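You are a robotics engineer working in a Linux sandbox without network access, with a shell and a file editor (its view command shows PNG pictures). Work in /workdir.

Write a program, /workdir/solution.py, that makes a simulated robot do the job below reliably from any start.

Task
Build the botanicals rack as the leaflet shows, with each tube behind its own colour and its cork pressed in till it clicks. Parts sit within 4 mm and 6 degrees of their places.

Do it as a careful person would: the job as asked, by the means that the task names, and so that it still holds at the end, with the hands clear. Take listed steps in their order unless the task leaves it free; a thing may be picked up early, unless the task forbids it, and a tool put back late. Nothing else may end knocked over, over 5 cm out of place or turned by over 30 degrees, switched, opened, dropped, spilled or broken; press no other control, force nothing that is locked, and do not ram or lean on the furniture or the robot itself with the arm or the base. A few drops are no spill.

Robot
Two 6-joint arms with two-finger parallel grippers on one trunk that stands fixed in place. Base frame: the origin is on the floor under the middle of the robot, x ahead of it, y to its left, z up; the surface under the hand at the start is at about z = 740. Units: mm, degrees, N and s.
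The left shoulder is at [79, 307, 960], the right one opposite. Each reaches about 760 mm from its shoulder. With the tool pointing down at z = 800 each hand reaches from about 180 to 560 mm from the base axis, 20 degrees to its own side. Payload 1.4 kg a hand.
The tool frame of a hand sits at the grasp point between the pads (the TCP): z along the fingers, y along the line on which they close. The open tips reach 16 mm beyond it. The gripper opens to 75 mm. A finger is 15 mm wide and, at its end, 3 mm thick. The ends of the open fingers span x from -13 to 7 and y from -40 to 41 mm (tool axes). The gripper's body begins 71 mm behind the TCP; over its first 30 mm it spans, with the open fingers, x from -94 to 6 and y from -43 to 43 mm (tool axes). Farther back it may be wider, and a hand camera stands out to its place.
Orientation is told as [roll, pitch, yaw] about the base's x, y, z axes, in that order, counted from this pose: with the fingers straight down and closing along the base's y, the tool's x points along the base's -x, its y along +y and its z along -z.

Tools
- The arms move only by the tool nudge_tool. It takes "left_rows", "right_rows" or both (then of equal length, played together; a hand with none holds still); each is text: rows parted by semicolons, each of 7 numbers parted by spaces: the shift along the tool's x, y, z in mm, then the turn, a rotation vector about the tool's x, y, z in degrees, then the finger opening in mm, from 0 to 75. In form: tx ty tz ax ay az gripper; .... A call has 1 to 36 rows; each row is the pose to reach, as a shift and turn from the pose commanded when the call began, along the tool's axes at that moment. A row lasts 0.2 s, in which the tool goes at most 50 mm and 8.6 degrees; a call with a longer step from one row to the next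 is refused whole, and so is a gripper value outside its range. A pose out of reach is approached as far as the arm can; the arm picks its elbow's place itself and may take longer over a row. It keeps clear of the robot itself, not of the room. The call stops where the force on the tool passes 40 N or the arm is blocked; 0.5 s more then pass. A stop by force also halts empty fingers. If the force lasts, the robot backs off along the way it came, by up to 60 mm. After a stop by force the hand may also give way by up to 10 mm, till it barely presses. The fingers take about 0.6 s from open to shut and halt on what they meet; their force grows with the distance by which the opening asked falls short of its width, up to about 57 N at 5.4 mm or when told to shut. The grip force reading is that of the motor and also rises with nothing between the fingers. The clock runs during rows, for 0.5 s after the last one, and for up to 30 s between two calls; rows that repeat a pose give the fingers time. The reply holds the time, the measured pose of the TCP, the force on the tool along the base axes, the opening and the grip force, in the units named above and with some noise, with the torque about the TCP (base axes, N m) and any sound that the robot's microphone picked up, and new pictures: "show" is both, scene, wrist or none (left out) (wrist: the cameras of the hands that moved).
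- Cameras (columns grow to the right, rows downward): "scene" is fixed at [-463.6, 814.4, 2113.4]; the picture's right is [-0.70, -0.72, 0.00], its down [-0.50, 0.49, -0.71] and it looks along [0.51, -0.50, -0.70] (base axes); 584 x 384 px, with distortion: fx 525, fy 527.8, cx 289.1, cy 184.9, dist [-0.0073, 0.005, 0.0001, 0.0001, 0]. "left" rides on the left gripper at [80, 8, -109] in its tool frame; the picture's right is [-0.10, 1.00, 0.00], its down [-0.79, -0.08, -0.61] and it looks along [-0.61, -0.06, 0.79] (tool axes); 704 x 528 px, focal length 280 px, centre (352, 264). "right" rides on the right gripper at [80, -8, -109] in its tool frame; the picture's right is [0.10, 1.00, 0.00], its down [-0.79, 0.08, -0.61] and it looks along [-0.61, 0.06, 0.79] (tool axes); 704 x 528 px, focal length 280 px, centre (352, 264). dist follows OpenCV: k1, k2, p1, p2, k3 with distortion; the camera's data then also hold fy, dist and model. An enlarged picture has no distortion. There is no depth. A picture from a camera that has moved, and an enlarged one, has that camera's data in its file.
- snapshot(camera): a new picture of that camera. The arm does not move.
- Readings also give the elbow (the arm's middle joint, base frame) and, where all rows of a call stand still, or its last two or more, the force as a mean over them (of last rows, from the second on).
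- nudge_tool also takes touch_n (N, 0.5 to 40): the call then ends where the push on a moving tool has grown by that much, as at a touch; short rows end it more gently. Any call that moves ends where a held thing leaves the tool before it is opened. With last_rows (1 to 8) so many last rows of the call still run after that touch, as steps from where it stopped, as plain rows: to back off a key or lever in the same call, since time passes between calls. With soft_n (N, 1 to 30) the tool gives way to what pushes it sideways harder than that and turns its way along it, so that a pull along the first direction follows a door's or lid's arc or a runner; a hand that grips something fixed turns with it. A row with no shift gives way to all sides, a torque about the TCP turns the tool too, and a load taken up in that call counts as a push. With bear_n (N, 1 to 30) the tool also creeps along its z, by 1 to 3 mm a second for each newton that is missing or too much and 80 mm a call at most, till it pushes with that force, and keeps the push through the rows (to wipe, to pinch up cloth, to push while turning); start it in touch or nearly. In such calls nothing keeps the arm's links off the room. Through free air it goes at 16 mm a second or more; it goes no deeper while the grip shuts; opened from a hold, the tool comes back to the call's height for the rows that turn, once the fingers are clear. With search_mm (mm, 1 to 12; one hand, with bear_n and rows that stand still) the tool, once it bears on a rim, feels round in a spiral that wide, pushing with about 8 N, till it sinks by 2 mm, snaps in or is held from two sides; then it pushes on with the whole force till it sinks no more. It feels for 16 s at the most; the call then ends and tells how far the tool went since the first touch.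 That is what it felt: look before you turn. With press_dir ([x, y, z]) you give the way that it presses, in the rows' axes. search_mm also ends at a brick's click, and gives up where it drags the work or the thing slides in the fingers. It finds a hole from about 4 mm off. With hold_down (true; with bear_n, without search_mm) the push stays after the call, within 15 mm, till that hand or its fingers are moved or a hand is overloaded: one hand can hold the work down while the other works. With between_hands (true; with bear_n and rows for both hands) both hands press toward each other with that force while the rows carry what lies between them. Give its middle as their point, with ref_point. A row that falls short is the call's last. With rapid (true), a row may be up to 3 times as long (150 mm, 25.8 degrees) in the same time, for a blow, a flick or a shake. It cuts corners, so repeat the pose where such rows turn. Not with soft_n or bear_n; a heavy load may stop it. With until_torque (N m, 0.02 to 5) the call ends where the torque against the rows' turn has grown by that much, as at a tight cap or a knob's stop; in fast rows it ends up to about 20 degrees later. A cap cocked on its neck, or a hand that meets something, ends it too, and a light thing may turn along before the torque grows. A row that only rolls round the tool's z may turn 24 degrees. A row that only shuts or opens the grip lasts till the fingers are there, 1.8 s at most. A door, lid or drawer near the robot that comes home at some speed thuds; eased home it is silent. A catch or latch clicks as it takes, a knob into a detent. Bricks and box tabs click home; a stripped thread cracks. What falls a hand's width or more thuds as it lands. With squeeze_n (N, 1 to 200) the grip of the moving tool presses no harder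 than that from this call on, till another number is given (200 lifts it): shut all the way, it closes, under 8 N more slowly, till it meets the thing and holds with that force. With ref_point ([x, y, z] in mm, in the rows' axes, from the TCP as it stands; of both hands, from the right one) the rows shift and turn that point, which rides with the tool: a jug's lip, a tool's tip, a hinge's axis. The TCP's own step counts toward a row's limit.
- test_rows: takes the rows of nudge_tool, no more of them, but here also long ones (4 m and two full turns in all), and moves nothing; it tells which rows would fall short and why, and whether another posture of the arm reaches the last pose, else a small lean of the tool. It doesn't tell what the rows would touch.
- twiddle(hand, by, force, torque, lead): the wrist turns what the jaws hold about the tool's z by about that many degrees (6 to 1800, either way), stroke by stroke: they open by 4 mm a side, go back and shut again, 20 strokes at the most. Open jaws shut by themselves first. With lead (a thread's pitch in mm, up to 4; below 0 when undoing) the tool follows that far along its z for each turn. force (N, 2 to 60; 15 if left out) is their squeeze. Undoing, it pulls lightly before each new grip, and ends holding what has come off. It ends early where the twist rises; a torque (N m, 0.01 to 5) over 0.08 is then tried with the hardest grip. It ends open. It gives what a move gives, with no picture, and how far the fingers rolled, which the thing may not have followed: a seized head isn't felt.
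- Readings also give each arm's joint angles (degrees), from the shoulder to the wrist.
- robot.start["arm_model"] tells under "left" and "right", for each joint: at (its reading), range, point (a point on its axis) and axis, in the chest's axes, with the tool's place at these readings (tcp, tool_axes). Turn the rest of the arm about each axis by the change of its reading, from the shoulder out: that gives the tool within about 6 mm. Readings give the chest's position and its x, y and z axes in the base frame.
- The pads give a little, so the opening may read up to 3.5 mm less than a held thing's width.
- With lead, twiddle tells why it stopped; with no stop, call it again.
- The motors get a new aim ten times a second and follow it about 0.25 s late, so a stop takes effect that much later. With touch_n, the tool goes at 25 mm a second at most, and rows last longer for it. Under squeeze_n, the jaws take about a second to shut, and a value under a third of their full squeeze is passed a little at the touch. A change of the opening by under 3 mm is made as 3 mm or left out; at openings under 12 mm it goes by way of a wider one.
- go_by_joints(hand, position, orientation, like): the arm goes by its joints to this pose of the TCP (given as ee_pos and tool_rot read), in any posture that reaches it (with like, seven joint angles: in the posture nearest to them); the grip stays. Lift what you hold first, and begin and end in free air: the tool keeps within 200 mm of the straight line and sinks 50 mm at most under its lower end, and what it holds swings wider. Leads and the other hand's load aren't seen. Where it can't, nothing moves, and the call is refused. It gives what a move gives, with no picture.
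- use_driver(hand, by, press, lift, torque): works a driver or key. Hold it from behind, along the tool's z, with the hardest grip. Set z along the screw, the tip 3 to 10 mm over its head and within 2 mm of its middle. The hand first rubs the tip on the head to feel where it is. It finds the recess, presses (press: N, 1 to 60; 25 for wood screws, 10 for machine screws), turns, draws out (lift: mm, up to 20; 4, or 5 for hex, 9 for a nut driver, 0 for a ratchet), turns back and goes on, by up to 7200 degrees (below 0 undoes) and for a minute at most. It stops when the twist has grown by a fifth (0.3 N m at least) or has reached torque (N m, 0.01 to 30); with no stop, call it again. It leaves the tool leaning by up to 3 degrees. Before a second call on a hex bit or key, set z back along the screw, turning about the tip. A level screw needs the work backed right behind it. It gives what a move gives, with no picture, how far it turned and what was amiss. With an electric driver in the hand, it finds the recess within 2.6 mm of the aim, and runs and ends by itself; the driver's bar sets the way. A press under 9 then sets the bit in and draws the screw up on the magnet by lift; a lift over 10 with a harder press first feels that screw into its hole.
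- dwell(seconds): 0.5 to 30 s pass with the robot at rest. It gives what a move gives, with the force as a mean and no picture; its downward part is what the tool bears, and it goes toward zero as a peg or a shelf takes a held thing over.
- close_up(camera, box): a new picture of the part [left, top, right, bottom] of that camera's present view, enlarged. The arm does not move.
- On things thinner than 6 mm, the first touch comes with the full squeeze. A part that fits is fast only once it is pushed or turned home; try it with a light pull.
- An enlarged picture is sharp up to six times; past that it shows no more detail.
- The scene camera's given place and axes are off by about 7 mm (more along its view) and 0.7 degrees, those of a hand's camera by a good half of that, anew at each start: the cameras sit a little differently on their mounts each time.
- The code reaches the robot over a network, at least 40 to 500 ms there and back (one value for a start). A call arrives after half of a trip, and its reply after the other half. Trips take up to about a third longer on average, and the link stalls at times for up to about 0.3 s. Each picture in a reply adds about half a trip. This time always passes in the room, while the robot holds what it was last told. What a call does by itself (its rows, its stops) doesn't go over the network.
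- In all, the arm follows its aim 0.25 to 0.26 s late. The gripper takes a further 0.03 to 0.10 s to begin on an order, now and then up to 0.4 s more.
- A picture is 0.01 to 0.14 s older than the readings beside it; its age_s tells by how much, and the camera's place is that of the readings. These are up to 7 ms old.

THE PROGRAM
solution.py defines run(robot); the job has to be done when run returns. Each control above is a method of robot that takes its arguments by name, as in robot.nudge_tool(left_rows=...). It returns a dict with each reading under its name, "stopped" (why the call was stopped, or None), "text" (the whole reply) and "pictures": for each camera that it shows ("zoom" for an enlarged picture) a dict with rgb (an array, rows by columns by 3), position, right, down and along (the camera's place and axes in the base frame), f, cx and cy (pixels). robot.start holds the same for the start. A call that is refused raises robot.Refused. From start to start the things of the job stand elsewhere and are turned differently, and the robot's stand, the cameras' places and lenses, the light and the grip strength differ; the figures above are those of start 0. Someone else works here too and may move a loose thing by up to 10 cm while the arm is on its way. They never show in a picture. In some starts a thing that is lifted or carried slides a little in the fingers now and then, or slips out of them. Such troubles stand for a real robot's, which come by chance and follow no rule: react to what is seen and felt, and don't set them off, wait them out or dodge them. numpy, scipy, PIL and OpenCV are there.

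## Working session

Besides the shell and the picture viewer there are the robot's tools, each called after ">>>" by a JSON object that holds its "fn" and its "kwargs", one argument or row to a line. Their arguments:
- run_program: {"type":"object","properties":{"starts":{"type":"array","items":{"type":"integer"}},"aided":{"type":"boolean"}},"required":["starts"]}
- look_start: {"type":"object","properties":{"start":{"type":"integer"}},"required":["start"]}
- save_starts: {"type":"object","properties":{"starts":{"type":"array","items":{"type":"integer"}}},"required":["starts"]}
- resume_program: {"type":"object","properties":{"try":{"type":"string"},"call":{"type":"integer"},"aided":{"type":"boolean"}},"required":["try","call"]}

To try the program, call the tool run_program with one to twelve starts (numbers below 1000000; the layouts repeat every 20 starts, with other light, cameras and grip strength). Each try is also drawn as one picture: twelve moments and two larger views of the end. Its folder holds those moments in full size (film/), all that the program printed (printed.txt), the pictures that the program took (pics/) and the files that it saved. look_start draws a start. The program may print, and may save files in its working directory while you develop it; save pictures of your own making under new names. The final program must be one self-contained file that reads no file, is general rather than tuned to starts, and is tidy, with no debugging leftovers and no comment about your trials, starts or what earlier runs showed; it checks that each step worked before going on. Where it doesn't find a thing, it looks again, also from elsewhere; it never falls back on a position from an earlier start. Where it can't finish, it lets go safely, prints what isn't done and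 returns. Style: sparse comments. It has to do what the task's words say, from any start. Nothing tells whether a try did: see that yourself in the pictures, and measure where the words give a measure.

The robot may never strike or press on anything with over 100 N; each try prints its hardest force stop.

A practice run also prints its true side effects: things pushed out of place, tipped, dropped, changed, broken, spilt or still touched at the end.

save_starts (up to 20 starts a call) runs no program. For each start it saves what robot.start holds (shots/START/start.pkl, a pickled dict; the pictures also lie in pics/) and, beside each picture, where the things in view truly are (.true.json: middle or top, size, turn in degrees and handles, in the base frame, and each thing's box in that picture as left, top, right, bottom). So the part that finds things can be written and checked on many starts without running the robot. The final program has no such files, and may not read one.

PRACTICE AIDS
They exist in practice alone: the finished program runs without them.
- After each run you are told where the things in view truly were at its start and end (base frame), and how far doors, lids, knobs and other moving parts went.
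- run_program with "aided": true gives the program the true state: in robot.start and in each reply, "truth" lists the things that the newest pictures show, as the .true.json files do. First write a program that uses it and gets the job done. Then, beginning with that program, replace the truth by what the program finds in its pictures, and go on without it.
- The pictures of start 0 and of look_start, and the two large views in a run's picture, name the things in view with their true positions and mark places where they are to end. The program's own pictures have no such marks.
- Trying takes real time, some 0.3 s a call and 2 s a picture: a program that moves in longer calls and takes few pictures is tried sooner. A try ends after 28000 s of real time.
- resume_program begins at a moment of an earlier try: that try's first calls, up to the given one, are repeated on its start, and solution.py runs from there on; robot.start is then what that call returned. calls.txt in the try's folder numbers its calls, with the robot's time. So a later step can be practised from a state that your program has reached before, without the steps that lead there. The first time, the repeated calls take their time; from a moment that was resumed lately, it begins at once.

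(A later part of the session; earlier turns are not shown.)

```bash
cd /workdir; cat dev/p2_see.py
```

```text
# ------------------------------------------------- pictures and edge fitting
# An edge sample is a row: point, direction, outward direction, kind of contrast.

ANY, DARK, LIGHT, WARM = range(4)
COLOURS = {
    "slate": lambda v, r, g: (-0.4 - v, 0.1 - r - g, r + 0.35, g + 0.45),
    "wood": lambda v, r, g: (2 * r + 0.3 * np.clip(v, -1.2, 0) - 0.225, g - 0.02, (1.05 - g) / 2),
    "vivid": lambda v, r, g: (np.hypot(r, 0.7 * g) - 0.28,),
    "blue": lambda v, r, g: (-0.38 - g, -0.05 - r),
    "brown": lambda v, r, g: (r - 0.08, g - 0.3, 0.95 - g),
    "pink": lambda v, r, g: (r - 0.2, -0.05 - g),
    "yellow": lambda v, r, g: (g - 0.85, r + 0.2, 0.25 - r),
    "green": lambda v, r, g: (-0.22 - r, g - 0.15),
    "white": lambda v, r, g: (v + 0.7, -0.06 - r - g, r + 0.3, g + 0.35),
}


class View:
    """A hand camera's picture; cam is the best guess of where it was taken."""

    def __init__(self, picture, hand, q, tool, width):
        self.rgb = picture["rgb"].astype(np.float32)
        self.f = picture["f"]
        self.centre = np.array([picture["cx"], picture["cy"]]) - 0.5
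        self.size = np.array(self.rgb.shape[1::-1])
        self.hand, self.q, self.tool, self.width = hand, q, tool, width
        self.cam = self.mount = self.free = None
        self.grey = self.rgb @ np.float32([0.35, 0.5, 0.15])
        soft = np.log(cv2.GaussianBlur(self.rgb, (0, 0), 0.9) + 4)
        self.tones = soft @ np.float32([[0.35, 1, 0], [0.5, -1, 1], [0.15, 0, -1]])
        self.warm = self.tones[..., 1] + self.tones[..., 2]
        self.table, self.maps = None, {}

    def pixels(self, X):
        return X[..., :2] / np.maximum(X[..., 2:], 1) * self.f + self.centre

    def project(self, points):
        return self.pixels(apply(inv(self.cam), points))

    def on_level(self, uv, z):
        ray = self.cam[:3, :3] @ np.r_[(np.asarray(uv) - self.centre) / self.f, 1]
        return self.cam[:3, 3] + ray * (z - self.cam[2, 3]) / min(ray[2], -1e-3)

    def set_mount(self, mount):
        """Also marks the pixels that the gripper hides."""
        self.mount = mount
        hidden = np.zeros(self.rgb.shape[:2], np.uint8)
        for part in gripper_parts(self.width, SIGN[self.hand]):
            uv = np.clip(self.pixels(apply(inv(mount), part)), -9000, 9000)
            cv2.fillConvexPoly(hidden, cv2.convexHull(np.int32(uv.round())), 1)
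        grow = 2 * int(self.f / 200) + 3
        self.free = 1 - cv2.dilate(hidden, np.ones((grow, grow), np.uint8)).astype(np.float32)

    def table_tone(self):
        """Brightness, red over green and green over blue (logarithms) of the bare table."""
        uv, seen = self.level(TABLE, np.array([230.0, -420.0]), (55, 140), 6)
        tones = sample(self.tones, uv)[seen > 0.9]
        if len(tones) < 60:
            tones = self.tones.reshape(-1, 3)[::50]
        low, high = np.percentile(tones[:, 0], [45, 85])
        return np.median(tones[(tones[:, 0] >= low) & (tones[:, 0] <= high)], 0)

    def colour(self, name):
        """How well each pixel fits a colour, from -1 to 1, judged against the table."""
        if name not in self.maps:
            if self.table is None:
                self.table = self.table_tone()
            fit = np.min(COLOURS[name](*np.moveaxis(self.tones - self.table, -1, 0)), axis=0)
            self.maps[name] = np.clip(fit * 10, -1, 1).astype(np.float32)
        return self.maps[name]

    def level(self, z, corner, shape, step):
        """Pixels of a level grid at height z, and where that grid is in sight."""
        grid = np.moveaxis(np.indices(shape), 0, -1) * step + corner
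        X = apply(inv(self.cam), np.dstack([grid, np.full(shape, z)]))
        uv = self.pixels(X)
        return uv, sample(self.free, uv) * (X[..., 2] > 20)


def sample(image, uv):
    if not uv.size:
        return np.zeros(uv.shape[:-1] + image.shape[2:])
    flat = np.clip(uv, -9999, 9999).astype(np.float32)
    flat = flat.reshape(-1, flat.shape[-2] if flat.ndim > 2 else 1, 2)
    out = cv2.remap(image, flat[..., 0], flat[..., 1], cv2.INTER_LINEAR)
    return out.reshape(uv.shape[:-1] + image.shape[2:])


def box_corners(xs, ys, zs):
    return np.array(list(itertools.product(xs, ys, zs)), float)


def gripper_parts(width, sign):
    """Convex pieces of the gripper in the tool's axes."""
    tip = [[6, 0, 16], [-5, 0, 16], [6, 3.3, 13], [6, 7.5, -12], [6, 0, -12], [-29, 0, -12]]
    root = [[6, 7.5, -12], [6, 0, -12], [-29, 0, -12], [-62, 0, -48], [6, 24, -50],
            [6, 25, -66], [6, 0, -66], [-62, 25, -66]]
    parts = [(np.array(piece) + [0, width / 2, 0]) * [1, side, 1]
             for side in (-1, 1) for piece in (tip, root)]
    parts.append(box_corners((4, -90), (sign * (width / 2 - 40), sign * (width / 2 + 25)), (-58, -72)))
    parts.append(box_corners((-4, -90), (-44, 44), (-62, -100)))
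    return parts


def line(a, b, out, kind, pitch=4.0, margin=1.5):
    a, b = np.array(a, float), np.array(b, float)
    length = norm(b - a)
    n = max(1, int((length - 2 * margin) / pitch + 0.5))
    along = margin + (np.arange(n) + 0.5) / n * (length - 2 * margin)
    rest = np.r_[(b - a) / length, out, kind]
    return np.c_[a + along[:, None] * rest[:3], np.tile(rest, (n, 1))]


def moved(T, rows):
    return np.c_[apply(T, rows[:, :3]), rows[:, 3:6] @ T[:3, :3].T, rows[:, 6:9] @ T[:3, :3].T, rows[:, 9]]


def rectangle(x, y, z, hx, hy, kind, pitch=4.0):
    return np.vstack(
        [line((x + s * hx, y - hy, z), (x + s * hx, y + hy, z), (s, 0, 0), kind, pitch) for s in (-1, 1)]
        + [line((x - hx, y + s * hy, z), (x + hx, y + s * hy, z), (0, s, 0), kind, pitch) for s in (-1, 1)])


def arc(x, y, z, r, kind, start=0.0, end=2 * np.pi, n=16, rise=0.0):
    a = start + (np.arange(n) + 0.5) / n * (end - start)
    c, s, o = np.cos(a), np.sin(a), np.zeros(n)
    return np.c_[x + r * c, y + r * s, z + o, -s, c, o, c, s, rise + o, kind + o]


def rounded(rows, eye, radius):
    """Moves outline samples of sharp edges to where an edge of this radius shows."""
    across = unit(np.cross(rows[:, 3:6], rows[:, :3] - eye))
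    across *= np.sign((across * rows[:, 6:9]).sum(1, keepdims=True))
    rows[:, :3] += radius * (across - rows[:, 6:9])
    return rows


def box_edges(low, high, eye, kind, inner=None, pitch=4.0, radius=0.0):
    """Outline of a box seen from eye; with inner, also the edges between seen faces."""
    ends, rows = (np.array(low, float), np.array(high, float)), [np.zeros((0, 10))]
    for i, j, si, sj in itertools.product(range(3), range(3), (0, 1), (0, 1)):
        if i >= j:
            continue
        seen = [(eye[k] - ends[s][k]) * (2 * s - 1) > 0 for k, s in ((i, si), (j, sj))]
        if not any(seen) or (all(seen) and inner is None):
            continue
        a, b, out = ends[0].copy(), ends[1].copy(), np.zeros(3)
        a[i] = b[i] = ends[si][i]
        a[j] = b[j] = ends[sj][j]
        out[i], out[j] = 2 * si - 1, 2 * sj - 1
        if all(seen):
            rows.append(line(a - 0.3 * radius * out, b - 0.3 * radius * out, out, inner, pitch))
        else:
            rows.append(rounded(line(a, b, out, kind, pitch), eye, radius))
    return np.vstack(rows)


def facing(r, eye):
    """The span of angles over which an upright cylinder of radius r faces the eye."""
    heading, half = np.arctan2(eye[1], eye[0]), np.arccos(min(r / norm(eye[:2]), 1))
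    return heading - half, heading + half


def flanks(r, low, high, eye, kind, pitch=3.0, r_high=None):
    """The two straight outlines of an upright cylinder or cone."""
    r_high = r if r_high is None else r_high
    level = r + (r_high - r) * (eye[2] - low) / (high - low)
    if norm(eye[:2]) < abs(level) + 2:
        return np.zeros((0, 10))
    outs = [np.array([np.cos(a), np.sin(a), 0]) for a in facing(level, eye)]
    return np.vstack([line(r * o + low * UP, r_high * o + high * UP, o, kind, pitch, 0.5) for o in outs])


def rim(r, z, eye, kind, near, rise, n=10):
    """The near or far part of a cylinder's rim; rise tells whether the cylinder ends upward there."""
    a, b = facing(r, eye)
    a, b = (a, b) if near else (b, a + 2 * np.pi)
    rows = arc(0, 0, z, r, kind, a, b, max(1, round(n * (b - a) / np.pi)), rise)
    if near == (rise * (eye[2] - z) > 0):
        rows[:, 6:9] = rise * UP
    return rows


def hides(solids, eye, points):
    """Which points lie behind any of the solids (pose, low, high, round) seen from eye."""
    hidden = np.zeros(len(points), bool)
    for T, low, high, is_round in solids:
        o = apply(inv(T), eye)
        d = apply(inv(T), points) - o + 1e-9
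        t0, t1 = (np.array(low) - o) / d, (np.array(high) - o) / d
        enter, leave = np.minimum(t0, t1).max(1), np.maximum(t0, t1).min(1)
        if is_round:
            a, b = (d[:, :2] ** 2).sum(1), d[:, :2] @ o[:2]
            gap = b * b - a * (o[:2] @ o[:2] - high[0] ** 2)
            root = np.sqrt(np.maximum(gap, 0))
            enter = np.maximum(enter, (-b - root) / a)
            leave = np.where(gap > 0, np.minimum(leave, (root - b) / a), -1)
        hidden |= (enter < leave) & (leave > 0) & (enter < 1 - 0.7 / norm(d, axis=1))
    return hidden


def find_edges(view, uv, along, out, kinds, reach):
    """Offset along out (pixels) and clearness of the best edge near each sample."""
    step = max(0.5, reach / 16)
    s = np.arange(-int(reach / step) - 4, int(reach / step) + 5) * step
    spots = uv[:, None] + s[None, :, None] * out[:, None]
    offsets = np.array([-2, -1, 0, 1, 2]) * max(0.8, view.f / 500)
    grey, warm = (sum(sample(image, spots + k * along[:, None]) for k in offsets) / 5
                  for image in (view.grey, view.warm))

    def slope(p):
        return (p[:, 4:] + 2 * p[:, 3:-1] - 2 * p[:, 1:-3] - p[:, :-4]) / 4

    dg, dw, level = slope(grey), slope(warm), (grey[:, 4:] + grey[:, :-4]) / 2 + 25
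    s, kinds = s[2:-2], kinds[:, None]
    sharp = np.select([kinds == DARK, kinds == LIGHT, kinds == WARM],
                      [dg / level, -dg / level, abs(dg) / level * 0.6 - dw * 0.8],
                      np.hypot(dg / level, dw * 0.6))
    peak = (sharp[:, 1:-1] >= sharp[:, :-2]) & (sharp[:, 1:-1] >= sharp[:, 2:])
    score = np.sqrt(np.clip(sharp[:, 1:-1], 0, None)) * np.exp(-0.5 * (s[1:-1] / reach) ** 2) * peak
    i, rows = score.argmax(1) + 1, np.arange(len(uv))
    tied = np.where((kinds == DARK) | (kinds == LIGHT), sharp * level / level[rows, i][:, None], sharp)
    a, b, c = tied[rows, i - 1], tied[rows, i], tied[rows, i + 1]
    offset = s[i] + step * np.clip((a - c) / np.minimum(2 * (a - 2 * b + c), -1e-6), -1.5, 1.5)
    return offset, np.clip((b - 0.015) / 0.05, 0, 1) * (score.max(1) > 0)


def in_sight(view, T, edges, solids):
    """The samples of a thing at pose T that show, with their pixels and directions."""
    to_cam = inv(view.cam) @ T
    X = apply(to_cam, edges[:, :3])
    uv = view.pixels(X)
    along = unit(view.pixels(apply(to_cam, edges[:, :3] + 0.2 * edges[:, 3:6])) - uv)
    out = along[:, ::-1] * [1, -1]
    outward = view.pixels(apply(to_cam, edges[:, :3] + 0.2 * edges[:, 6:9])) - uv
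    out *= np.where((out * outward).sum(1) < 0, -1, 1)[:, None]
    keep = (X[:, 2] > 15) & ((uv > 5) & (uv < view.size - 6)).all(1)
    if view.free is not None:
        for side in (-2, 2):
            keep &= sample(view.free, uv + side * out) > 0.5
    keep &= ~hides(solids, view.cam[:3, 3], apply(T, edges[:, :3]))
    return edges[keep], uv[keep], along[keep], out[keep]


def edge_matches(view, T, edges, solids, reach):
    """Pairs the samples of a thing at pose T with edges in the picture."""
    edges, uv, along, out = in_sight(view, T, edges, solids)
    if not len(edges):
        return edges[:, :3], uv, out, np.zeros(0)
    offset, clear = find_edges(view, uv, along, out, edges[:, 9], reach)
    return edges[:, :3], uv + offset[:, None] * out, out, clear


def snap(views, T, edges_of, steps, solids, grain, doubt=0.0):
    """Tries a grid of steps, grain millimetres apart, and keeps the one whose outline stands out most."""
    score = -doubt - 1e-3 * norm(steps - np.eye(4), axis=(1, 2))
    for view in views:
        edges, uv, _, out = in_sight(view, T, edges_of(apply(inv(T), view.cam[:3, 3])), solids)
        if len(edges) < 8:
            continue
        edges, out = edges[::1 + len(edges) // 120], out[::1 + len(edges) // 120]
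        to_cam = inv(view.cam) @ T @ steps
        X = edges[:, :3] @ to_cam[:, :3, :3].transpose(0, 2, 1) + to_cam[:, None, :3, 3]
        uv, across = view.pixels(X), out * np.maximum(0.6 * grain * view.f / np.maximum(X[..., 2:], 30), 1.5)
        change = sample(view.tones, uv + across) - sample(view.tones, uv - across)
        light, warm, kinds = change[..., 0], change[..., 1] + change[..., 2], edges[:, 9]
        sharp = np.select([kinds == DARK, kinds == LIGHT, kinds == WARM],
                          [light, -light, 0.3 * abs(light) - warm], 0.4 * norm(change, axis=-1))
        seen = sample(view.free, uv + across) * sample(view.free, uv - across)
        score += (np.tanh(sharp / 0.3) * seen).sum(1)
    return T @ steps[score.argmax()]


def step_grid(*ranges):
    """All steps from six lists: turns about x, y, z (degrees), shifts along them."""
    return np.array([step_frame(np.r_[np.array(x[:3]) * DEG, x[3:]]) for x in itertools.product(*ranges)])


class Fit:
    """A fitted pose: info is what the pictures alone tell, good the share of edges met."""

    def __init__(self, T, info, good, count, strength):
        self.T, self.info, self.good, self.count, self.strength = T, info, good, count, strength


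def fit_pose(views, T, edges_of, prior, reaches=(6, 3, 2), solids=(), anchor=None):
    """Moves a thing's pose until its edges lie on those in the views."""
    anchor = T if anchor is None else anchor
    for reach in reaches:
        matches = []
        for view in views:
            zoom = view.f / 280
            edges = edges_of(apply(inv(T), view.cam[:3, 3]))
            matches.append((view, zoom ** 0.5) + edge_matches(
                view, T, edges, solids, reach * zoom ** (1 if reach > 2 else 0.6)))
        for scale in (reach / 2, reach / 3, reach / 5, reach / 5):
            info, pull, met, count, strength = np.zeros((6, 6)), np.zeros(6), 0.0, 0, 0.0
            for view, coarse, P, target, out, clear in matches:
                to_cam = inv(view.cam) @ T
                X = apply(to_cam, P)
                miss = ((view.pixels(X) - target) * out).sum(1) / coarse
                G = np.c_[out, -(out * X[:, :2]).sum(1) / X[:, 2]] * view.f / X[:, 2:] / coarse
                G = G @ to_cam[:3, :3]
                jac = np.c_[np.cross(P, G), G]
                weight = clear / (1 + (miss / scale) ** 2) ** 1.5 / (2.5 * scale) ** 2
                info += jac.T @ (jac * weight[:, None])
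                pull += jac.T @ (weight * miss)
                met += ((abs(miss) < 0.9) & (clear > 0.2)).sum()
                count += len(P)
                strength += clear @ np.exp(-miss ** 2)
            T = T @ step_frame(-np.linalg.solve(info + prior, pull + prior @ frame_step(inv(anchor) @ T)))
    return Fit(T, info, met / max(count, 1), count, strength / max(count, 1))


def search(views, probes, low, high, step, yaws, count=3, apart=25):
    """Best (score, pose) places for a thing, told by probes (colour, point, weight)."""
    pad = int(max(norm(p[:2]) for _, p, _ in probes) / step) + 2
    shape = np.int32((np.array(high) - low) / step) + 1
    levels = {}
    for name, z in {(name, p[2]) for name, p, _ in probes}:
        total, votes = 0, 0
        for view in views:
            uv, seen = view.level(TABLE + z, np.array(low) - pad * step, tuple(shape + 2 * pad), step)
            total, votes = total + sample(view.colour(name), uv) * seen, votes + seen
        levels[name, z] = total / np.maximum(votes, 1)
    scores = np.zeros((len(yaws), *shape), np.float32)
    for score, yaw in zip(scores, yaws):
        cells = np.int32(np.round(apply(frame(rot_z(yaw)), [p for _, p, _ in probes]) / step)) + pad
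        for (name, p, weight), (i, j, _) in zip(probes, cells):
            score += weight * levels[name, p[2]][i:i + shape[0], j:j + shape[1]]
    best, turn = cv2.GaussianBlur(scores.max(0), (0, 0), 0.7), scores.argmax(0)
    found = []
    for _ in range(count):
        i, j = np.unravel_index(best.argmax(), best.shape)
        found.append((best[i, j] / sum(abs(w) for _, _, w in probes),
                      standing(low[0] + i * step, low[1] + j * step, yaws[turn[i, j]])))
        cv2.circle(best, (int(j), int(i)), int(apart / step), -1e3, -1)
    return found


def probes_at(name, weight, xs, ys, zs):
    return [(name, tuple(p), weight) for p in box_corners(xs, ys, zs)]


# ------------------------------------------------------ the camera's mount

FINGER_OUTLINE = (
    (-1, -1, [[6.07, -3.28, 11.87], [5.99, -5.07, 2.0], [6.18, -7.51, -12.47], [6.21, -19.4, -41.1]]),
    (-1, 1, [[9.13, -0.66, 14.13], [-4.3, -0.22, 15.53], [-17.85, -0.36, 1.24], [-37.33, -1.68, -20.17]]),
    (1, 1, [[5.91, 3.03, 11.82], [5.94, 6.9, -9.99], [6.16, 7.48, -13.09], [6.12, 13.92, -28.36],
            [5.99, 22.12, -47.59]]),
    (1, -1, [[4.49, 0.03, 15.63], [-5.03, -0.07, 15.44], [-17.83, -0.1, 0.69], [-30.99, 0.83, -13.56],
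             [-39.91, 1.43, -23.57]]))


def finger_edges(width, hand):
    rows = []
    for side, out, corners in FINGER_OUTLINE:
        corners = (np.array(corners) + [0, side * width / 2, 0]) * [1, SIGN[hand], 1]
        rows += [line(a, b, (0, out * SIGN[hand], 0), DARK, 3, 0.5) for a, b in zip(corners, corners[1:])]
    return np.vstack(rows)


def fit_mount(views, nominal):
    """The camera's pose in the tool's axes, from the open fingers' outline."""
    edges = finger_edges(np.mean([v.width for v in views]), views[0].hand)
    shifts = box_corners(np.arange(-11, 12), np.arange(-11, 12), np.arange(-22, 23, 2))
    X = apply(inv(nominal), edges[:, :3])
    score = 0
    for view in views:
        uv = view.pixels(X)
        along = unit(view.pixels(apply(inv(nominal), edges[:, :3] + edges[:, 3:6])) - uv)
        out = along[:, ::-1] * [1, -1]
        out *= 2 * np.sign(out[:, :1] * edges[:, 7:8])
        light = np.log(cv2.GaussianBlur(view.grey, (0, 0), 1.2) + 10)
        uv = view.pixels(X - shifts[:, None])
        score = score + np.clip(sample(light, uv + out) - sample(light, uv - out), -0.3, 0.6).mean(1)
    guess = nominal @ shift(*shifts[score.argmax()])
    for view in views:
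        view.cam, view.free = np.eye(4), None
    return inv(fit_pose(views, inv(guess), lambda eye: edges, spread(0.25, 8), (3, 2, 2)).T)
```

```bash
cd /workdir; cat dev/p4_robot.py dev/p6_plan.py
```

```text
# ------------------------------------------------------------- the arms

class Trouble(Exception):
    """A step did not work."""


class Calibration:
    """Where the arms truly are against their readings, learned from things on the table.

    Per arm: joint offsets, joint gains, a step of the whole arm, a shift of the tool.
    The last three states are the base's x, y and yaw, which tie both arms together."""
    SIGMA = np.r_[0.8, 1.2, 1.2, 2.5, 2.5, 2.5, [0.3] * 6, 0.4, 0.8, 0.2, 7, 7, 7, 2, 2, 3]
    USUAL = np.array([0, 20, 90, 60, 90, 0])
    PIVOT = shift(400, 0, TABLE)
    WOBBLE = np.linalg.inv(spread(0.22, 0.9))

    def __init__(self, start):
        self.chains = {hand: Chain(start, hand) for hand in HANDS}
        self.span = {"left": slice(0, 21), "right": slice(21, 42)}
        self.reset()

    def reset(self):
        self.x = np.zeros(45)
        self.P = np.diag(np.r_[self.SIGMA, self.SIGMA, 300, 300, 300] ** 2)

    def errors(self, hand, x=None):
        x = (self.x if x is None else x)[self.span[hand]]
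        whole = self.PIVOT @ step_frame(np.r_[x[12:15] * DEG, x[15:18]]) @ inv(self.PIVOT)
        return x[:6] - x[6:12] * self.USUAL / 30, 1 + x[6:12] / 30, whole, shift(*x[18:])

    def actual(self, hand, q, x=None):
        """The tool's true pose at these joint readings."""
        offsets, gains, whole, tip = self.errors(hand, x)
        return whole @ self.chains[hand].forward(q * gains + offsets)[0] @ tip

    def angles(self, hand, T):
        """The joint readings at which the tool truly is at T."""
        offsets, gains, whole, tip = self.errors(hand)
        return (self.chains[hand].solve(inv(whole) @ T @ inv(tip)) - offsets) / gains

    def set_base(self, T):
        self.x[42:] = T[0, 3], T[1, 3], yaw_of(T)

    def learn(self, view, fit, is_base=False):
        """Takes in a thing that stands on the table; False if it does not agree."""
        held = inv(view.cam @ inv(view.mount)) @ fit.T
        rows = list(range(6)) if is_base else [0, 1, 5]

        def miss(x):
            T = self.actual(view.hand, view.q, x) @ held
            level = standing(*x[42:]) if is_base else standing(T[0, 3], T[1, 3], yaw_of(T))
            return frame_step(inv(level) @ T)[rows]

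        carry = adjoint(inv(held))
        noise = carry @ self.WOBBLE @ carry.T + 4 * np.linalg.inv(fit.info + spread(30, 100))
        x = self.x
        for _ in range(2):
            error = miss(x)
            H = np.zeros((len(rows), 45))
            for i in np.r_[self.span[view.hand], 42:45]:
                H[:, i] = (miss(x + 0.01 * np.eye(45)[i]) - error) / 0.01
            error = error + H @ (self.x - x)
            weight = np.linalg.inv(H @ self.P @ H.T + noise[np.ix_(rows, rows)])
            gain = self.P @ H.T @ weight
            x = self.x - gain @ error
        if error @ weight @ error > 10 * len(rows):
            return False
        self.x, self.P = x, self.P - gain @ H @ self.P
        self.P = (self.P + self.P.T) / 2
        return True


def camera_pose(picture):
    axes = np.array([picture["right"], picture["down"], picture["along"]], float).T
    return frame(orthonormal(axes), picture["position"])


class Link:
    """The robot's controls and its latest readings."""

    def __init__(self, robot):
        self.robot, self.reply, self.clicked = robot, robot.start, False

    def call(self, name, **arguments):
        try:
            reply = getattr(self.robot, name)(**arguments)
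        except self.robot.Refused as refusal:
            raise Trouble(f"the robot refused {name}: {refusal}")
        if "left_ee_pos" in reply:
            self.reply = reply
        self.clicked |= bool(re.search(r"heard:.*(snap|click)", reply["text"]))
        return reply


class Arm:
    """One arm with its camera. Poses given to it and told by it are true ones."""
    PLAY = 0.11
    DRAG = np.array([0.1, 0.2, 0.12, 0.19, 0.23, 0.17])
    SPRINGS = np.array([80, 80, 80, 10, 10, 10]) * 1000 * DEG

    def __init__(self, link, calibration, hand):
        self.link, self.calibration, self.hand = link, calibration, hand
        self.chain = calibration.chains[hand]
        self.command = self.reading = self.told()
        self.q = self.chain.solve(self.reading)
        self.opening, self.slack, self.hold, self.views = 75.0, 0.0, None, []
        self.mount = self.nominal = inv(self.reading) @ camera_pose(link.reply["pictures"][hand])

    def get(self, name):
        return np.array(self.link.reply[f"{self.hand}_{name}"], float)

    def told(self):
        R = Rotation.from_euler("xyz", self.get("tool_rot"), degrees=True).as_matrix()
        return frame(R @ DOWNWARD, self.get("ee_pos"))

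    def note(self, reading):
        """Takes in a reading. The arm follows its first motor only beyond that joint's play."""
        q = self.chain.solve(reading)
        self.slack = np.clip(self.q[0] - q[0], -self.PLAY, self.PLAY)
        q[0] += self.slack
        self.reading, self.q = reading, q

    def pose(self):
        return self.calibration.actual(self.hand, self.q)

    def width(self):
        return float(self.get("gripper_width"))

    def tilt(self):
        """The tool's tilt at which what it holds is upright."""
        return np.degrees(np.arcsin(-self.hold[2, 0]))

    def room(self, T):
        return self.chain.room(self.calibration.angles(self.hand, T))

    def stretch(self):
        """By how many degrees each joint is commanded beyond where it is."""
        return self.chain.solve(self.command) - self.chain.solve(self.reading)

    def levers(self, point):
        """Each joint's torque for a unit force at the point."""
        _, points, axes = self.chain.forward(self.q)
        return np.cross(axes, point - points)

    def lead(self):
        """How far the command lies beyond the tool."""
        return self.command[:3, 3] - self.reading[:3, 3]

    def load(self):
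        """The force with which the joints' springs bear down."""
        give = self.levers(self.reading[:3, 3]) / self.SPRINGS[:, None]
        return -np.linalg.lstsq(give, self.stretch(), rcond=None)[0][2]

    def bears(self):
        return self.lead()[2] < -5.5 and self.load() > 2.2

    def play(self, commands, **options):
        rows = [frame_step(inv(self.command) @ T) for T in commands]
        text = "; ".join(" ".join(f"{value:.4f}" for value in (*row[3:], *row[:3] / DEG, self.opening))
                         for row in rows)
        reply = self.link.call("nudge_tool", **{f"{self.hand}_rows": text}, **options)
        self.note(self.told())
        self.command = self.reading if reply["stopped"] else commands[-1]
        return reply

    def glide(self, B, pace, rest=2, **options):
        """Moves the command to B on a straight line, smoothly, so that the soft arm does not swing."""
        A = self.command
        step = frame_step(inv(A) @ B)
        length = max(norm(step[3:]) / pace, norm(step[:3]) / DEG / min(6.5, pace / 3))
        speed = np.convolve(np.ones(max(int(np.ceil(length)), 2)), np.ones(3))
        commands = [between(A, B, t) for t in np.cumsum(speed) / speed.sum()] + [B] * rest
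        for first in range(0, len(commands), 36):
            reply = self.play(commands[first:first + 36], **options)
            if reply["stopped"]:
                break
        return reply

    def move(self, T, pace=30.0, **options):
        """Goes to T through free air, allowing for the joints' friction and play."""
        q = self.calibration.angles(self.hand, T)
        way = np.clip((q - self.q) / 0.15, -1, 1)
        q[0] += way[0] * self.PLAY - (1 - abs(way[0])) * self.slack
        reply = self.glide(self.chain.forward(q + way * self.DRAG)[0], pace, **options)
        if not reply["stopped"]:
            sag = self.stretch() - way * self.DRAG
            sag -= 0.75 * np.clip(sag, -0.45, 0.45)
            self.command = self.chain.forward(self.chain.solve(self.command) - sag)[0]
        return reply

    def nudge(self, way, pace=10.0, rest=2):
        return self.glide(shift(*way) @ self.command, pace, rest)

    def push(self, force, point, T=None):
        """Bears with this force at the point, from where it is or from the pose T near by."""
        q = self.chain.solve(self.reading) + self.levers(point) @ force / self.SPRINGS
        if T is not None:
            q += self.calibration.angles(self.hand, T) - self.q
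        q = np.clip(q, self.chain.range[:, 0] + 1, self.chain.range[:, 1] - 1)
        return self.glide(self.chain.forward(q)[0], 8)

    def grip(self, opening):
        self.opening = float(opening)
        return self.play([self.command] * 3)

    def settle(self, T, within=1.0, turned=0.7, tries=6):
        """Goes to T and trims the place until the readings agree; tells how far off it stays."""
        self.move(T, 10)
        for attempt in range(tries + 1):
            miss = T[:3, 3] - self.pose()[:3, 3]
            square = norm(frame_step(inv(self.pose()) @ T)[:3]) < turned * DEG
            say('   settle', miss, norm(frame_step(inv(self.pose()) @ T)[:3]) / DEG)  #D
            if attempt == tries or (square and norm(miss) < within):
                return norm(miss)
            if square:
                self.nudge(0.7 * miss)
            else:
                self.move(T, 10)

    def place_view(self, view):
        view.set_mount(self.mount)
        view.cam = self.calibration.actual(self.hand, view.q) @ self.mount
        return view

    def view_of(self, picture):
        self.note(camera_pose(picture) @ inv(self.nominal))
        return self.place_view(View(picture, self.hand, self.q, self.reading, self.width()))

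    def look(self):
        return self.view_of(self.link.call("snapshot", camera=self.hand)["pictures"][self.hand])

    def look_closely(self, points, border=14):
        """An enlarged picture of the part of the view that holds these points."""
        X = apply(inv(self.pose() @ self.mount), points)
        uv = np.clip(X[:, :2] / np.maximum(X[:, 2:], 20) * 280 + [352, 264], 0, [704, 528])
        half = np.clip(((uv.max(0) - uv.min(0)) / 2 + border) @ np.diag([1, 4 / 3]), 80, 352).max()
        half = np.array([4, 3]) * int(half / 4)
        middle = np.int32(np.clip((uv.max(0) + uv.min(0)) / 2, half, [704, 528] - half))
        box = [int(v) for v in np.r_[middle - half, middle + half]]
        return self.view_of(self.link.call("close_up", camera=self.hand, box=box)["pictures"]["zoom"])


# ------------------------------------------------------ grips and routes

class Grip:
    """How a kind of part is taken: across width, with the fingertips at height tip."""

    def __init__(self, width, tip, heading, tilts, best, slack):
        self.width, self.tip, self.heading = width, tip, heading
        self.tilts, self.best, self.slack = tilts, best, slack

    def hold(self, tilt):
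        """The tool's pose in the part's axes."""
        return tool_pose((0, 0, self.tip), self.heading, tilt) @ shift(z=-16)


GRIPS = {
    SIDE: Grip(14, 54, 90, range(-10, 51, 10), 10, 22),
    RAIL: Grip(50, 2, 0, range(-20, 31, 10), 0, 20),
    TUBE: Grip(25, 100, 90, range(0, 66, 5), 15, 16),
    PESTLE: Grip(25, 108, 90, range(0, 66, 5), 15, 16),
    CORK: Grip(27, 14, 90, range(0, 46, 5), 10, 20),
}
RELEASE = 8.0


class Place:
    """Where a part belongs on its holder; entries are the heights of the openings on its way down."""

    def __init__(self, stage, name, holder, seat, entries):
        self.stage, self.name, self.holder, self.seat, self.entries = stage, name, holder, seat, entries


RAIL_SEAT = SLOT_FLOOR + SHOULDER
TWO_HOLES = [RAIL_SEAT + 12 - HOLE_FLOOR, BASE_TOP - HOLE_FLOOR]
PLACES = ([Place(0, "side", "base", shift(x, 0, SLOT_FLOOR), [BASE_TOP - SLOT_FLOOR]) for x in (-SLOT_X, SLOT_X)]
          + [Place(1, "rail", "base", shift(z=RAIL_SEAT), [15])]
          + [Place(2, name, "base", shift(x, 0, HOLE_FLOOR), TWO_HOLES) for name, x in zip(LABELS[:5], HOLES)]
          + [Place(3, "cork", name, shift(z=114), [11]) for name in LABELS[:5]]
          + [Place(4, "white", "base", shift(HOLES[5], 0, HOLE_FLOOR), TWO_HOLES)])


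@functools.cache
def hand_cloud(opening, sign):
    """Points spread over the gripper, its camera and the wrist."""
    pieces = [wireframe(part, 7 if i < 4 else 18) for i, part in enumerate(gripper_parts(opening, sign))]
    pieces.append(wireframe(box_corners((0, 104), (sign * 8 - 20, sign * 8 + 20), (-100, -135)), 20))
    pieces.append(box_corners((60, 88), (sign * 8 - 20, sign * 8 + 20), [-88]))
    pieces += [arc(-44, 0, z, 50, 0, n=14)[:, :3] for z in range(-110, -280, -25)]
    points = np.vstack(pieces)
    return points[np.unique(np.round(points / 3), axis=0, return_index=True)[1]]


def clearance(arm, T, opening, solids, most=30.0):
    """The gap between the hand at T and the things; all but the fingertips keep off the table."""
    cloud = hand_cloud(round(opening), SIGN[arm.hand])
    points = apply(T, cloud)
    return gap(solids, points, min(most, points[cloud[:, 2] < -20, 2].min() - TABLE))


def turned(kind, T):
    """The poses in which a part at T looks the same."""
    return [T @ frame(rot_z(turn)) for turn in range(0, 360, kind.period or 10)]


def best_stance(arm, kind, T, hold, opening, solids, rise):
    """The best (worth, pose of the part) in which to hold a part at T and lift it by rise."""
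    options = []
    for pose in turned(kind, T):
        tool = pose @ hold
        bearing = np.degrees(np.arctan2(*(tool[:3, 3] - arm.chain.points[0])[1::-1]))
        askew = abs(wrap(yaw_of(tool) + 180 - bearing))
        room = min(arm.room(tool), arm.room(shift(z=rise) @ tool)) if askew < 112 else -1
        if room > 3:
            options.append((min(room, 16) / 2 - askew / 40, pose))
    best = (-np.inf, None)
    for worth, pose in sorted(options, key=lambda option: -option[0]):
        if worth + 10 < best[0]:
            break
        clear = clearance(arm, pose @ hold, opening, solids, 10)
        if clear > 1.5 and worth + clear > best[0]:
            best = (worth + clear, pose)
    return best


def best_carry(arms, kind, start, goal, rise, solids):
    """The best (worth, arm, tilt) for taking a part at start and bringing it to goal."""
    grip, best = GRIPS[kind], (-np.inf, None, None)
    for arm, tilt in itertools.product(arms, grip.tilts):
        hold, lean = grip.hold(tilt), abs(tilt - grip.best) / 8
        if 1.4 * 18 - lean < best[0]:
            continue
        take = best_stance(arm, kind, start, hold, grip.width + grip.slack, solids, 60)[0]
        if take > -np.inf:
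            put = best_stance(arm, kind, goal, hold, grip.width + RELEASE, solids, rise)[0]
            worth = min(take, put) + 0.2 * (take + put) - lean
            if worth > best[0]:
                best = (worth, arm, tilt)
    return best


def free_spots(kind, ground, solids):
    """Poses in which a part can stand clear of the others, inside the outline ground."""
    cloud = cloud_of(kind)
    feet = kind.corners[kind.corners[:, 2] == 0]
    for x, y, yaw in itertools.product(range(220, 620, 30), range(-500, 400, 30), range(0, kind.period or 1, 20)):
        T = standing(x, y, yaw)
        inside = all(cv2.pointPolygonTest(ground, tuple(p[:2]), False) > 0 for p in apply(T, feet))
        if inside and gap(solids, apply(T, cloud), 20) >= 20:
            yield T


def raised(T, z):
    return shift(z=max(0, z - T[2, 3])) @ T


def route(arm, goal, cloud, solids):
    """Corners of a clear way to goal that starts and ends upright; None if there is none."""
    start = arm.pose()
    least = min(1, arm.room(start) - 0.5)

    def passable(A, B, margin):
        step = frame_step(inv(A) @ B)
        for t in np.linspace(0, 1, int(norm(step[3:]) / 20 + norm(step[:3]) / DEG / 8) + 2):
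            T = between(A, B, t)
            points = apply(T, cloud)
            if arm.room(T) < least or points[:, 2].min() < TABLE + margin or gap(solids, points, margin) < margin:
                return False
        return True

    def column(T, margin):
        poses = []
        for lift in range(0, 280, 20):
            if arm.room(shift(z=lift) @ T) < least:
                break
            if passable(shift(z=lift) @ T, shift(z=lift) @ T, margin):
                poses.append(shift(z=lift) @ T)
        return poses[:2] + poses[2::2][:3]

    def by_joints(A, B):
        a, b = (arm.calibration.angles(arm.hand, T) for T in (A, B))
        return [arm.calibration.actual(arm.hand, a + t * (b - a)) for t in (0.25, 0.5, 0.75)]

    middle = between(start, goal, 0.5)
    inward = unit(arm.chain.points[0] - middle[:3, 3]) * [1, 1, 0]
    vias = [[]] + [[raised(shift(*(inward * pull)) @ middle, z)] for pull in (0, 70, 140, -70) for z in (940, 1020)]
    for margin in (22, 12, 5):
        ends = list(itertools.product(column(start, margin), column(goal, margin)))
        ways = [[A, *via, B] for A, B in ends for via in vias + [by_joints(A, B)]]
        ways.sort(key=lambda way: norm(np.diff([T[:3, 3] for T in [start, *way, goal]], axis=0), axis=1).sum()
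                  + 40 * len(way))
        known = {}
        for way in ways:
            for A, B in zip(way, way[1:]):
                if (id(A), id(B)) not in known:
                    known[id(A), id(B)] = passable(A, B, margin)
                if not known[id(A), id(B)]:
                    break
            else:
                way.append(goal)
                return [B for A, B in zip([start] + way, way) if norm(A - B) > 1e-6]
    return None
```

```bash
cd /workdir; cat dev/dbg.py dev/lib.py dev/v.py dev/w.py dev/l.sh dev/e.sh; du -sh runs; df -h /workdir | tail -1
```

```text
# ---- dev logging
import pickle as _pk, time as _tm
LOG=[]; _out=open('log.txt','w')
def dstep(T): x=frame_step(T); return np.r_[x[:3]/DEG,x[3:]]
def say(*a):
    _out.write(' '.join('['+' '.join('%.1f'%v for v in x.ravel())+']' if isinstance(x,np.ndarray) else f'{x:.2f}' if isinstance(x,float) else str(x) for x in a)+'\n'); _out.flush()
_keepf=open('views.pkl','wb')
def keep(tag,v,*more):
    say('  @%d %s'%(len(LOG),tag)); LOG.append(1)
    _pk.dump((tag,v.hand,cv2.imencode('.png',v.rgb.astype('u1'))[1],v.f,v.centre+.5,v.q,v.tool,v.width,v.cam,v.mount)+more,_keepf); _keepf.flush()
_job=[None]; _slip={}; _ji=Job.__init__
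def _jinit(self,robot): _ji(self,robot); _job[0]=self
Job.__init__=_jinit
_seen={}; _call=Link.call; _n=[0]
def _logged(self,name,**k):
    r=_call(self,name,**k); _n[0]+=1
    for t in r.get('truth') or []:
        c=np.array(t['centre'],float); old=_seen.setdefault(t['name'],[])
        if not any(abs(c-o).max()<1.5 for o in old): old.append(c); say('   TRUE',t['name'],c,t.get('yaw'),t.get('foot_top_z'))
    if _job[0] and r.get('truth') and 'left_ee_pos' in r:
        for a in _job[0].arms:
            th=_job[0].held(a)
            if not th: _slip.pop(a.hand,None); continue
            T=a.calibration.actual(a.hand,a.chain.solve(a.told()))@th.local; mid=apply(T,[0,0,th.kind.height/2])
            d=min((np.array(t['centre'])-mid for t in r['truth']),key=norm); d=T[:3,:3].T@d; key=T[:3,:3]@d
            now=apply(th.local,d+[0,0,th.kind.height/2])
            if a.hand not in _slip or norm(now-_slip[a.hand])>3.5:
                say('   SLIP' if a.hand in _slip else '   GRIPPED',th.name,d,'z',mid[2],'w',r[a.hand+'_gripper_width']); _slip[a.hand]=now
    if name in('snapshot','close_up'):
        say(' #%d'%_n[0],name,np.array(r[k['camera']+'_ee_pos']) if 'left_ee_pos' in r and k['camera']!='scene' else ''); return r
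    h='left' if 'left_rows' in k or k.get('hand')=='left' else 'right'
    o={a:b for a,b in k.items() if 'rows' not in a or a=='last_rows'}; rows=k.get(h+'_rows','').split(';')
    extra=[l for l in r['text'].split('\n') if l and not any(l.startswith(p) for p in('time','left','right','chest'))]
    say(' #%d'%_n[0],h[0],len(rows),'['+' '.join('%.1f'%float(v) for v in rows[-1].split())+']',o or '','->',np.array(r[h+'_ee_pos']),'F',np.array(r[h+'_contact_force']),'w',r[h+'_gripper_width'],r['stopped'] or '',' | '.join(extra)[:300])
    return r
Link.call=_logged
_K={k.name:k for k in(BASE,RAIL,BLOCK,SIDE,CORK,TUBE,PESTLE,LEAFLET,PLATFORM)}
def _state(o,job):
    def enc(v):
        if isinstance(v,Kind): return ('K',v.name)
        if isinstance(v,Place): return ('P',PLACES.index(v))
        if isinstance(v,Thing): return ('T',job.things.index(v)) if v in job.things else None
        if isinstance(v,Arm): return ('A',job.arms.index(v))
        return v
    return {k:enc(v) for k,v in o.__dict__.items() if k not in('link','calibration','chain','chains','arms','things','views')}
def ck(job,tag=''):
    st={k:v for k,v in _start[0].items() if k!='pictures'}; st['pictures']={c:{k:v for k,v in p.items() if k!='rgb'} for c,p in _start[0]['pictures'].items()}
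    _pk.dump((st,job.link.reply|{'pictures':None},_state(job,job),_state(job.calibration,job),[_state(a,job) for a in job.arms],[_state(t,job) for t in job.things],_n[0]),open('ck%d.pkl'%_n[0],'wb')); say('CK',_n[0],tag,'t',job.link.reply['time'],'cpu',_tm.process_time())
_start=[None]; _li=Link.__init__
def _init(self,robot):
    if _start[0] is None: _start[0]=robot.start
    _li(self,robot)
Link.__init__=_init
def restore(robot,path):
    st,reply,J,C,A,T,n=_pk.load(open(path,'rb')); now=robot.start; _n[0]=n
    class R: start=st
    job=Job(R); job.link.robot=robot; job.link.reply=now if 'left_ee_pos' in now else reply
    job.things=[Thing(BASE,np.eye(4)) for _ in T]
    def dec(v):
        if isinstance(v,tuple) and len(v)==2 and isinstance(v[0],str): return _K[v[1]] if v[0]=='K' else PLACES[v[1]] if v[0]=='P' else job.things[v[1]] if v[0]=='T' else job.arms[v[1]]
        return v
    for o,d in [(job,J),(job.calibration,C),*zip(job.arms,A),*zip(job.things,T)]: o.__dict__.update({k:dec(v) for k,v in d.items()})
    return job

_run=run
def run(robot):
    try: _run(robot)
    except Exception:
        import traceback; say(traceback.format_exc()); print('CRASH',traceback.format_exc()[-300:])
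import glob,pickle,json,os
for f in sorted(glob.glob('/workdir/dev/p[1-9]_*.py')): exec(compile(open(f).read(),f,'exec'))
SAY=[True]
def say(*a):
    if SAY[0]: print(' '.join(np.array2string(x,precision=2,suppress_small=True) if isinstance(x,np.ndarray) else f'{x:.2f}' if isinstance(x,float) else str(x) for x in a))
def keep(*a): pass
def ck(*a): pass
np.set_printoptions(precision=2,suppress=True,linewidth=170)
def cam_of(p): return frame(orthonormal(np.array([p['right'],p['down'],p['along']]).T),p['position'])
def read_pose(r,h): return frame(Rotation.from_euler('xyz',r[h+'_tool_rot'],degrees=True).as_matrix()@DOWNWARD,r[h+'_ee_pos'])
def loadv(run):
    L=pickle.load(open(glob.glob(f'/workdir/runs/{run}/log.pkl')[0],'rb')); out=[]; last=None
    for name,k,r in L:
        if 'left_ee_pos' in r: last=r
        for c,p in (r.get('pictures') or {}).items():
            h=k['camera'] if c=='zoom' else c
            if h=='scene': continue
            v=View(p,h,np.array(last[h+'_joint angles'])[Chain.JOINTS],read_pose(last,h),last[h+'_gripper_width'])
            v.given=cam_of(p); v.tag=name; v.r=last; v.cmd=k.get('cmd',{}).get(h); out.append(v)
    return L,out
def overlay(v,T,E,im=None,col=(255,0,0),s=1,solids=(),gam=.7):
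    if im is None: im=cv2.resize((255*(v.rgb/255)**gam).astype('u1'),None,fx=s,fy=s,interpolation=cv2.INTER_CUBIC)
    if callable(E): E=E(apply(inv(T),v.cam[:3,3]))
    P=apply(T,E[:,:3]); P=P[~hides(solids,v.cam[:3,3],P)]
    for u in (v.project(P)+.5)*s-.5:
        if abs(u).max()<5000: cv2.circle(im,tuple(np.int32(np.round(u*16))),14,col,-1,cv2.LINE_AA,4)
    return im
def show(ims,n=3,name='/tmp/m.png',s=1):
    if isinstance(ims,np.ndarray): ims=[ims]; n=1
    h=max(i.shape[0] for i in ims); w=max(i.shape[1] for i in ims)
    ims=[cv2.copyMakeBorder(np.ascontiguousarray(i).astype('u1'),0,h-i.shape[0],0,w-i.shape[1],0) for i in ims]
    while len(ims)%n: ims.append(np.zeros_like(ims[0]))
    im=np.vstack([np.hstack(ims[i:i+n]) for i in range(0,len(ims),n)])
    if s!=1: im=cv2.resize(im,None,fx=s,fy=s,interpolation=cv2.INTER_AREA)
    cv2.imwrite(name,np.ascontiguousarray(im[...,::-1]))
def truth(s):
    out=[]
    for c in ('scene','left','right'):
        for x in json.load(open(f'/workdir/shots/{s%20}/pics/000_{c}.true.json'))['things']:
            if not any(o['name']==x['name'] and o['centre']==x['centre'] for o in out): out.append(x)
    return out
def tpose(t): return standing(*t['centre'][:2],t['yaw'],t['foot_top_z'][0])
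def dstep(T): x=frame_step(T); return np.r_[x[:3]/DEG,x[3:]]
def unpack(rec):
    tag,h,rgb,f,c,q,tool,w,cam,mount=rec[:10]
    v=View({'rgb':rgb,'f':f,'cx':c[0],'cy':c[1]},h,q,tool,w); v.set_mount(mount); v.cam=cam; v.tag=tag; return v
def loadx(run):
    L,*rest=pickle.load(open(glob.glob(f'/workdir/runs/{run}/log.pkl')[0],'rb')); return [unpack(r) for r in L],*rest
def loadk(run):
    f=open(glob.glob(f'/workdir/runs/{run}/views.pkl')[0],'rb'); out=[]
    while True:
        try: r=pickle.load(f)
        except Exception: return out
        out.append(r)
KINDS={k.name:k for k in(BASE,RAIL,BLOCK,SIDE,CORK,TUBE,PESTLE,LEAFLET,PLATFORM)}
def unk(r):
    v=unpack(r[:2]+(cv2.imdecode(r[2],1),)+r[3:]); v.more=r[10:]; return v
def drawk(r,plain=False):
    v=unk(r); im=(255*(v.rgb/255)**.75).astype('u1')
    if not plain and len(v.more)>1:
        overlay(v,v.more[1],KINDS[v.more[0]].edges,im)
        if len(v.more)>2: overlay(v,v.more[2],base_edges,im,(0,255,0))
    return im
def offline(path):
    src=open('/workdir/dev/dbg.py').read(); g=globals(); g.update(_pk=pickle,_n=[0],_K=KINDS)
    exec(src[src.index('def restore'):src.index('_run=run')],g)
    class R: start={}
    return restore(R,path)
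def teleport(arm,T):
    arm.q=arm.calibration.angles(arm.hand,T); arm.reading=arm.command=arm.chain.forward(arm.q)[0]
import sys; sys.path.insert(0,'/workdir/dev')
from lib import *
# v.py run ncols scale idx... (idx with p suffix: plain)
K=loadk(sys.argv[1]); ims=[]
for a in sys.argv[4:]:
    i=int(a.rstrip('p')); im=drawk(K[i],a.endswith('p')); cv2.putText(im,f'{i} {K[i][0]}',(4,20),0,.7,(255,255,0),2); ims.append(im)
show(ims,int(sys.argv[2]),s=float(sys.argv[3]))
import sys; sys.path.insert(0,'/workdir/dev')
from lib import *
# w.py ncols scale run:idx[p] ...
ims=[]
for a in sys.argv[3:]:
    run,i=a.split(':'); r=loadk('*'+run if '_' in run else run)[int(i.rstrip('p'))]; im=drawk(r,i.endswith('p'))
    cv2.putText(im,f'{run[-3:]}:{i} {r[0]}',(4,24),0,.8,(255,255,0),2); ims.append(im)
show(ims,int(sys.argv[1]),s=float(sys.argv[2]))
#!/bin/bash
# l.sh run 'from-pattern' nth count : compact log
awk -v p="$2" -v n="${3:-1}" '$0~p{c++} c>=n' /workdir/runs/$1/log.txt | grep -v 'snapshot\|close_up\|^  @' | head -${4:-80} | sed 's/-0\.0/0/g; s/\b0\.0\b/0/g' | cut -c1-170
#!/bin/bash
# e.sh run 'from' nth count : events without calls
awk -v p="$2" -v n="${3:-1}" '$0~p{c++} c>=n' /workdir/runs/$1/log.txt | grep -v '^ #\|settle\|TRUE\|SLIP\|GRIPPED\|travel\|  rack\|mounted\|check\|find' | head -${4:-40} | sed 's/-0\.0\b/0/g; s/\b0\.0\b/0/g; s/^ *//; s/^creep/c/; s/^feel/F/' | cut -c1-${5:-75} | tr '\n' '|' ; echo
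3.1G	runs
/dev/vda        252G  4.7G   77G   6% /
```

```bash
cd /workdir; ls runs | tail -14 | tr '\n' ' '; echo; grep -n 'PLAN rail\|stand rail\|close rail\|find rail\|check rail\|TRUE rail\|TRUE.*rail\|TROUBLE\|grasp miss' runs/025_start104/log.txt | head -24 | cut -c1-140; python3 dev/v.py 025_start104 2 0.7 18 19 20 21
```

```text
024_start0 024_start1 025_start102 025_start103 025_start104 025_start105 025_start106 025_start107 025_start108 025_start109 025_start110 025_start111 025_start112 025_start113 
6:   TRUE holed rail [259.0 -154.0 746.0] -89.00 [740.0, 752.0]
65:  find rail 1.77 [263.8 -152.6] 92.33
66:  find rail 1.29 [267.0 -235.3] 92.37
67:  find rail 1.16 [259.6 -71.3] 92.54
115:grasp miss [1.3 0.9 0.9] 13.10
221:grasp miss [-0.8 0.3 -0.3] 13.10
276:grasp miss [0.1 -0.4 0.9] 13.10
372:PLAN rail right 0 20.85
375:   TRUE holed rail [260.0 -74.0 746.0] -89.00 [740.0, 752.0]
379:  stand rail 0.68 242 [0.0 0.3 0.3 -4.7 -6.3 -2.0]
386:  close rail 0.72 355 [-0.1 -0.5 -0.2 1.1 0.1 -1.4]
390:grasp miss [0.0 -0.4 -0.0] 49.50
391:   TRUE holed rail [257.0 -77.0 780.0] -89.00 [772.0, 789.0]
395:   TRUE holed rail [258.0 -77.0 895.0] -89.00 [885.0, 906.0]
398:   TRUE holed rail [385.0 -202.0 890.0] 110.00 [882.0, 897.0]
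401:   TRUE holed rail [388.0 -204.0 881.0] 109.00 [866.0, 895.0]
408:   TRUE holed rail [437.0 -177.0 885.0] 110.00 [872.0, 898.0]
415:   TRUE holed rail [442.0 -178.0 869.0] 110.00 [860.0, 879.0]
425:   TRUE holed rail [441.0 -178.0 857.0] 110.00 [849.0, 864.0]
434:   TRUE holed rail [441.0 -179.0 855.0] 110.00 [848.0, 862.0]
437:   TRUE holed rail [440.0 -179.0 852.0] 110.00 [845.0, 860.0]
440:   TRUE holed rail [440.0 -179.0 850.0] 110.00 [842.0, 857.0]
443:   TRUE holed rail [441.0 -179.0 848.0] 110.00 [841.0, 855.0]
448:   TRUE holed rail [442.0 -180.0 846.0] 110.00 [834.0, 859.0]
```

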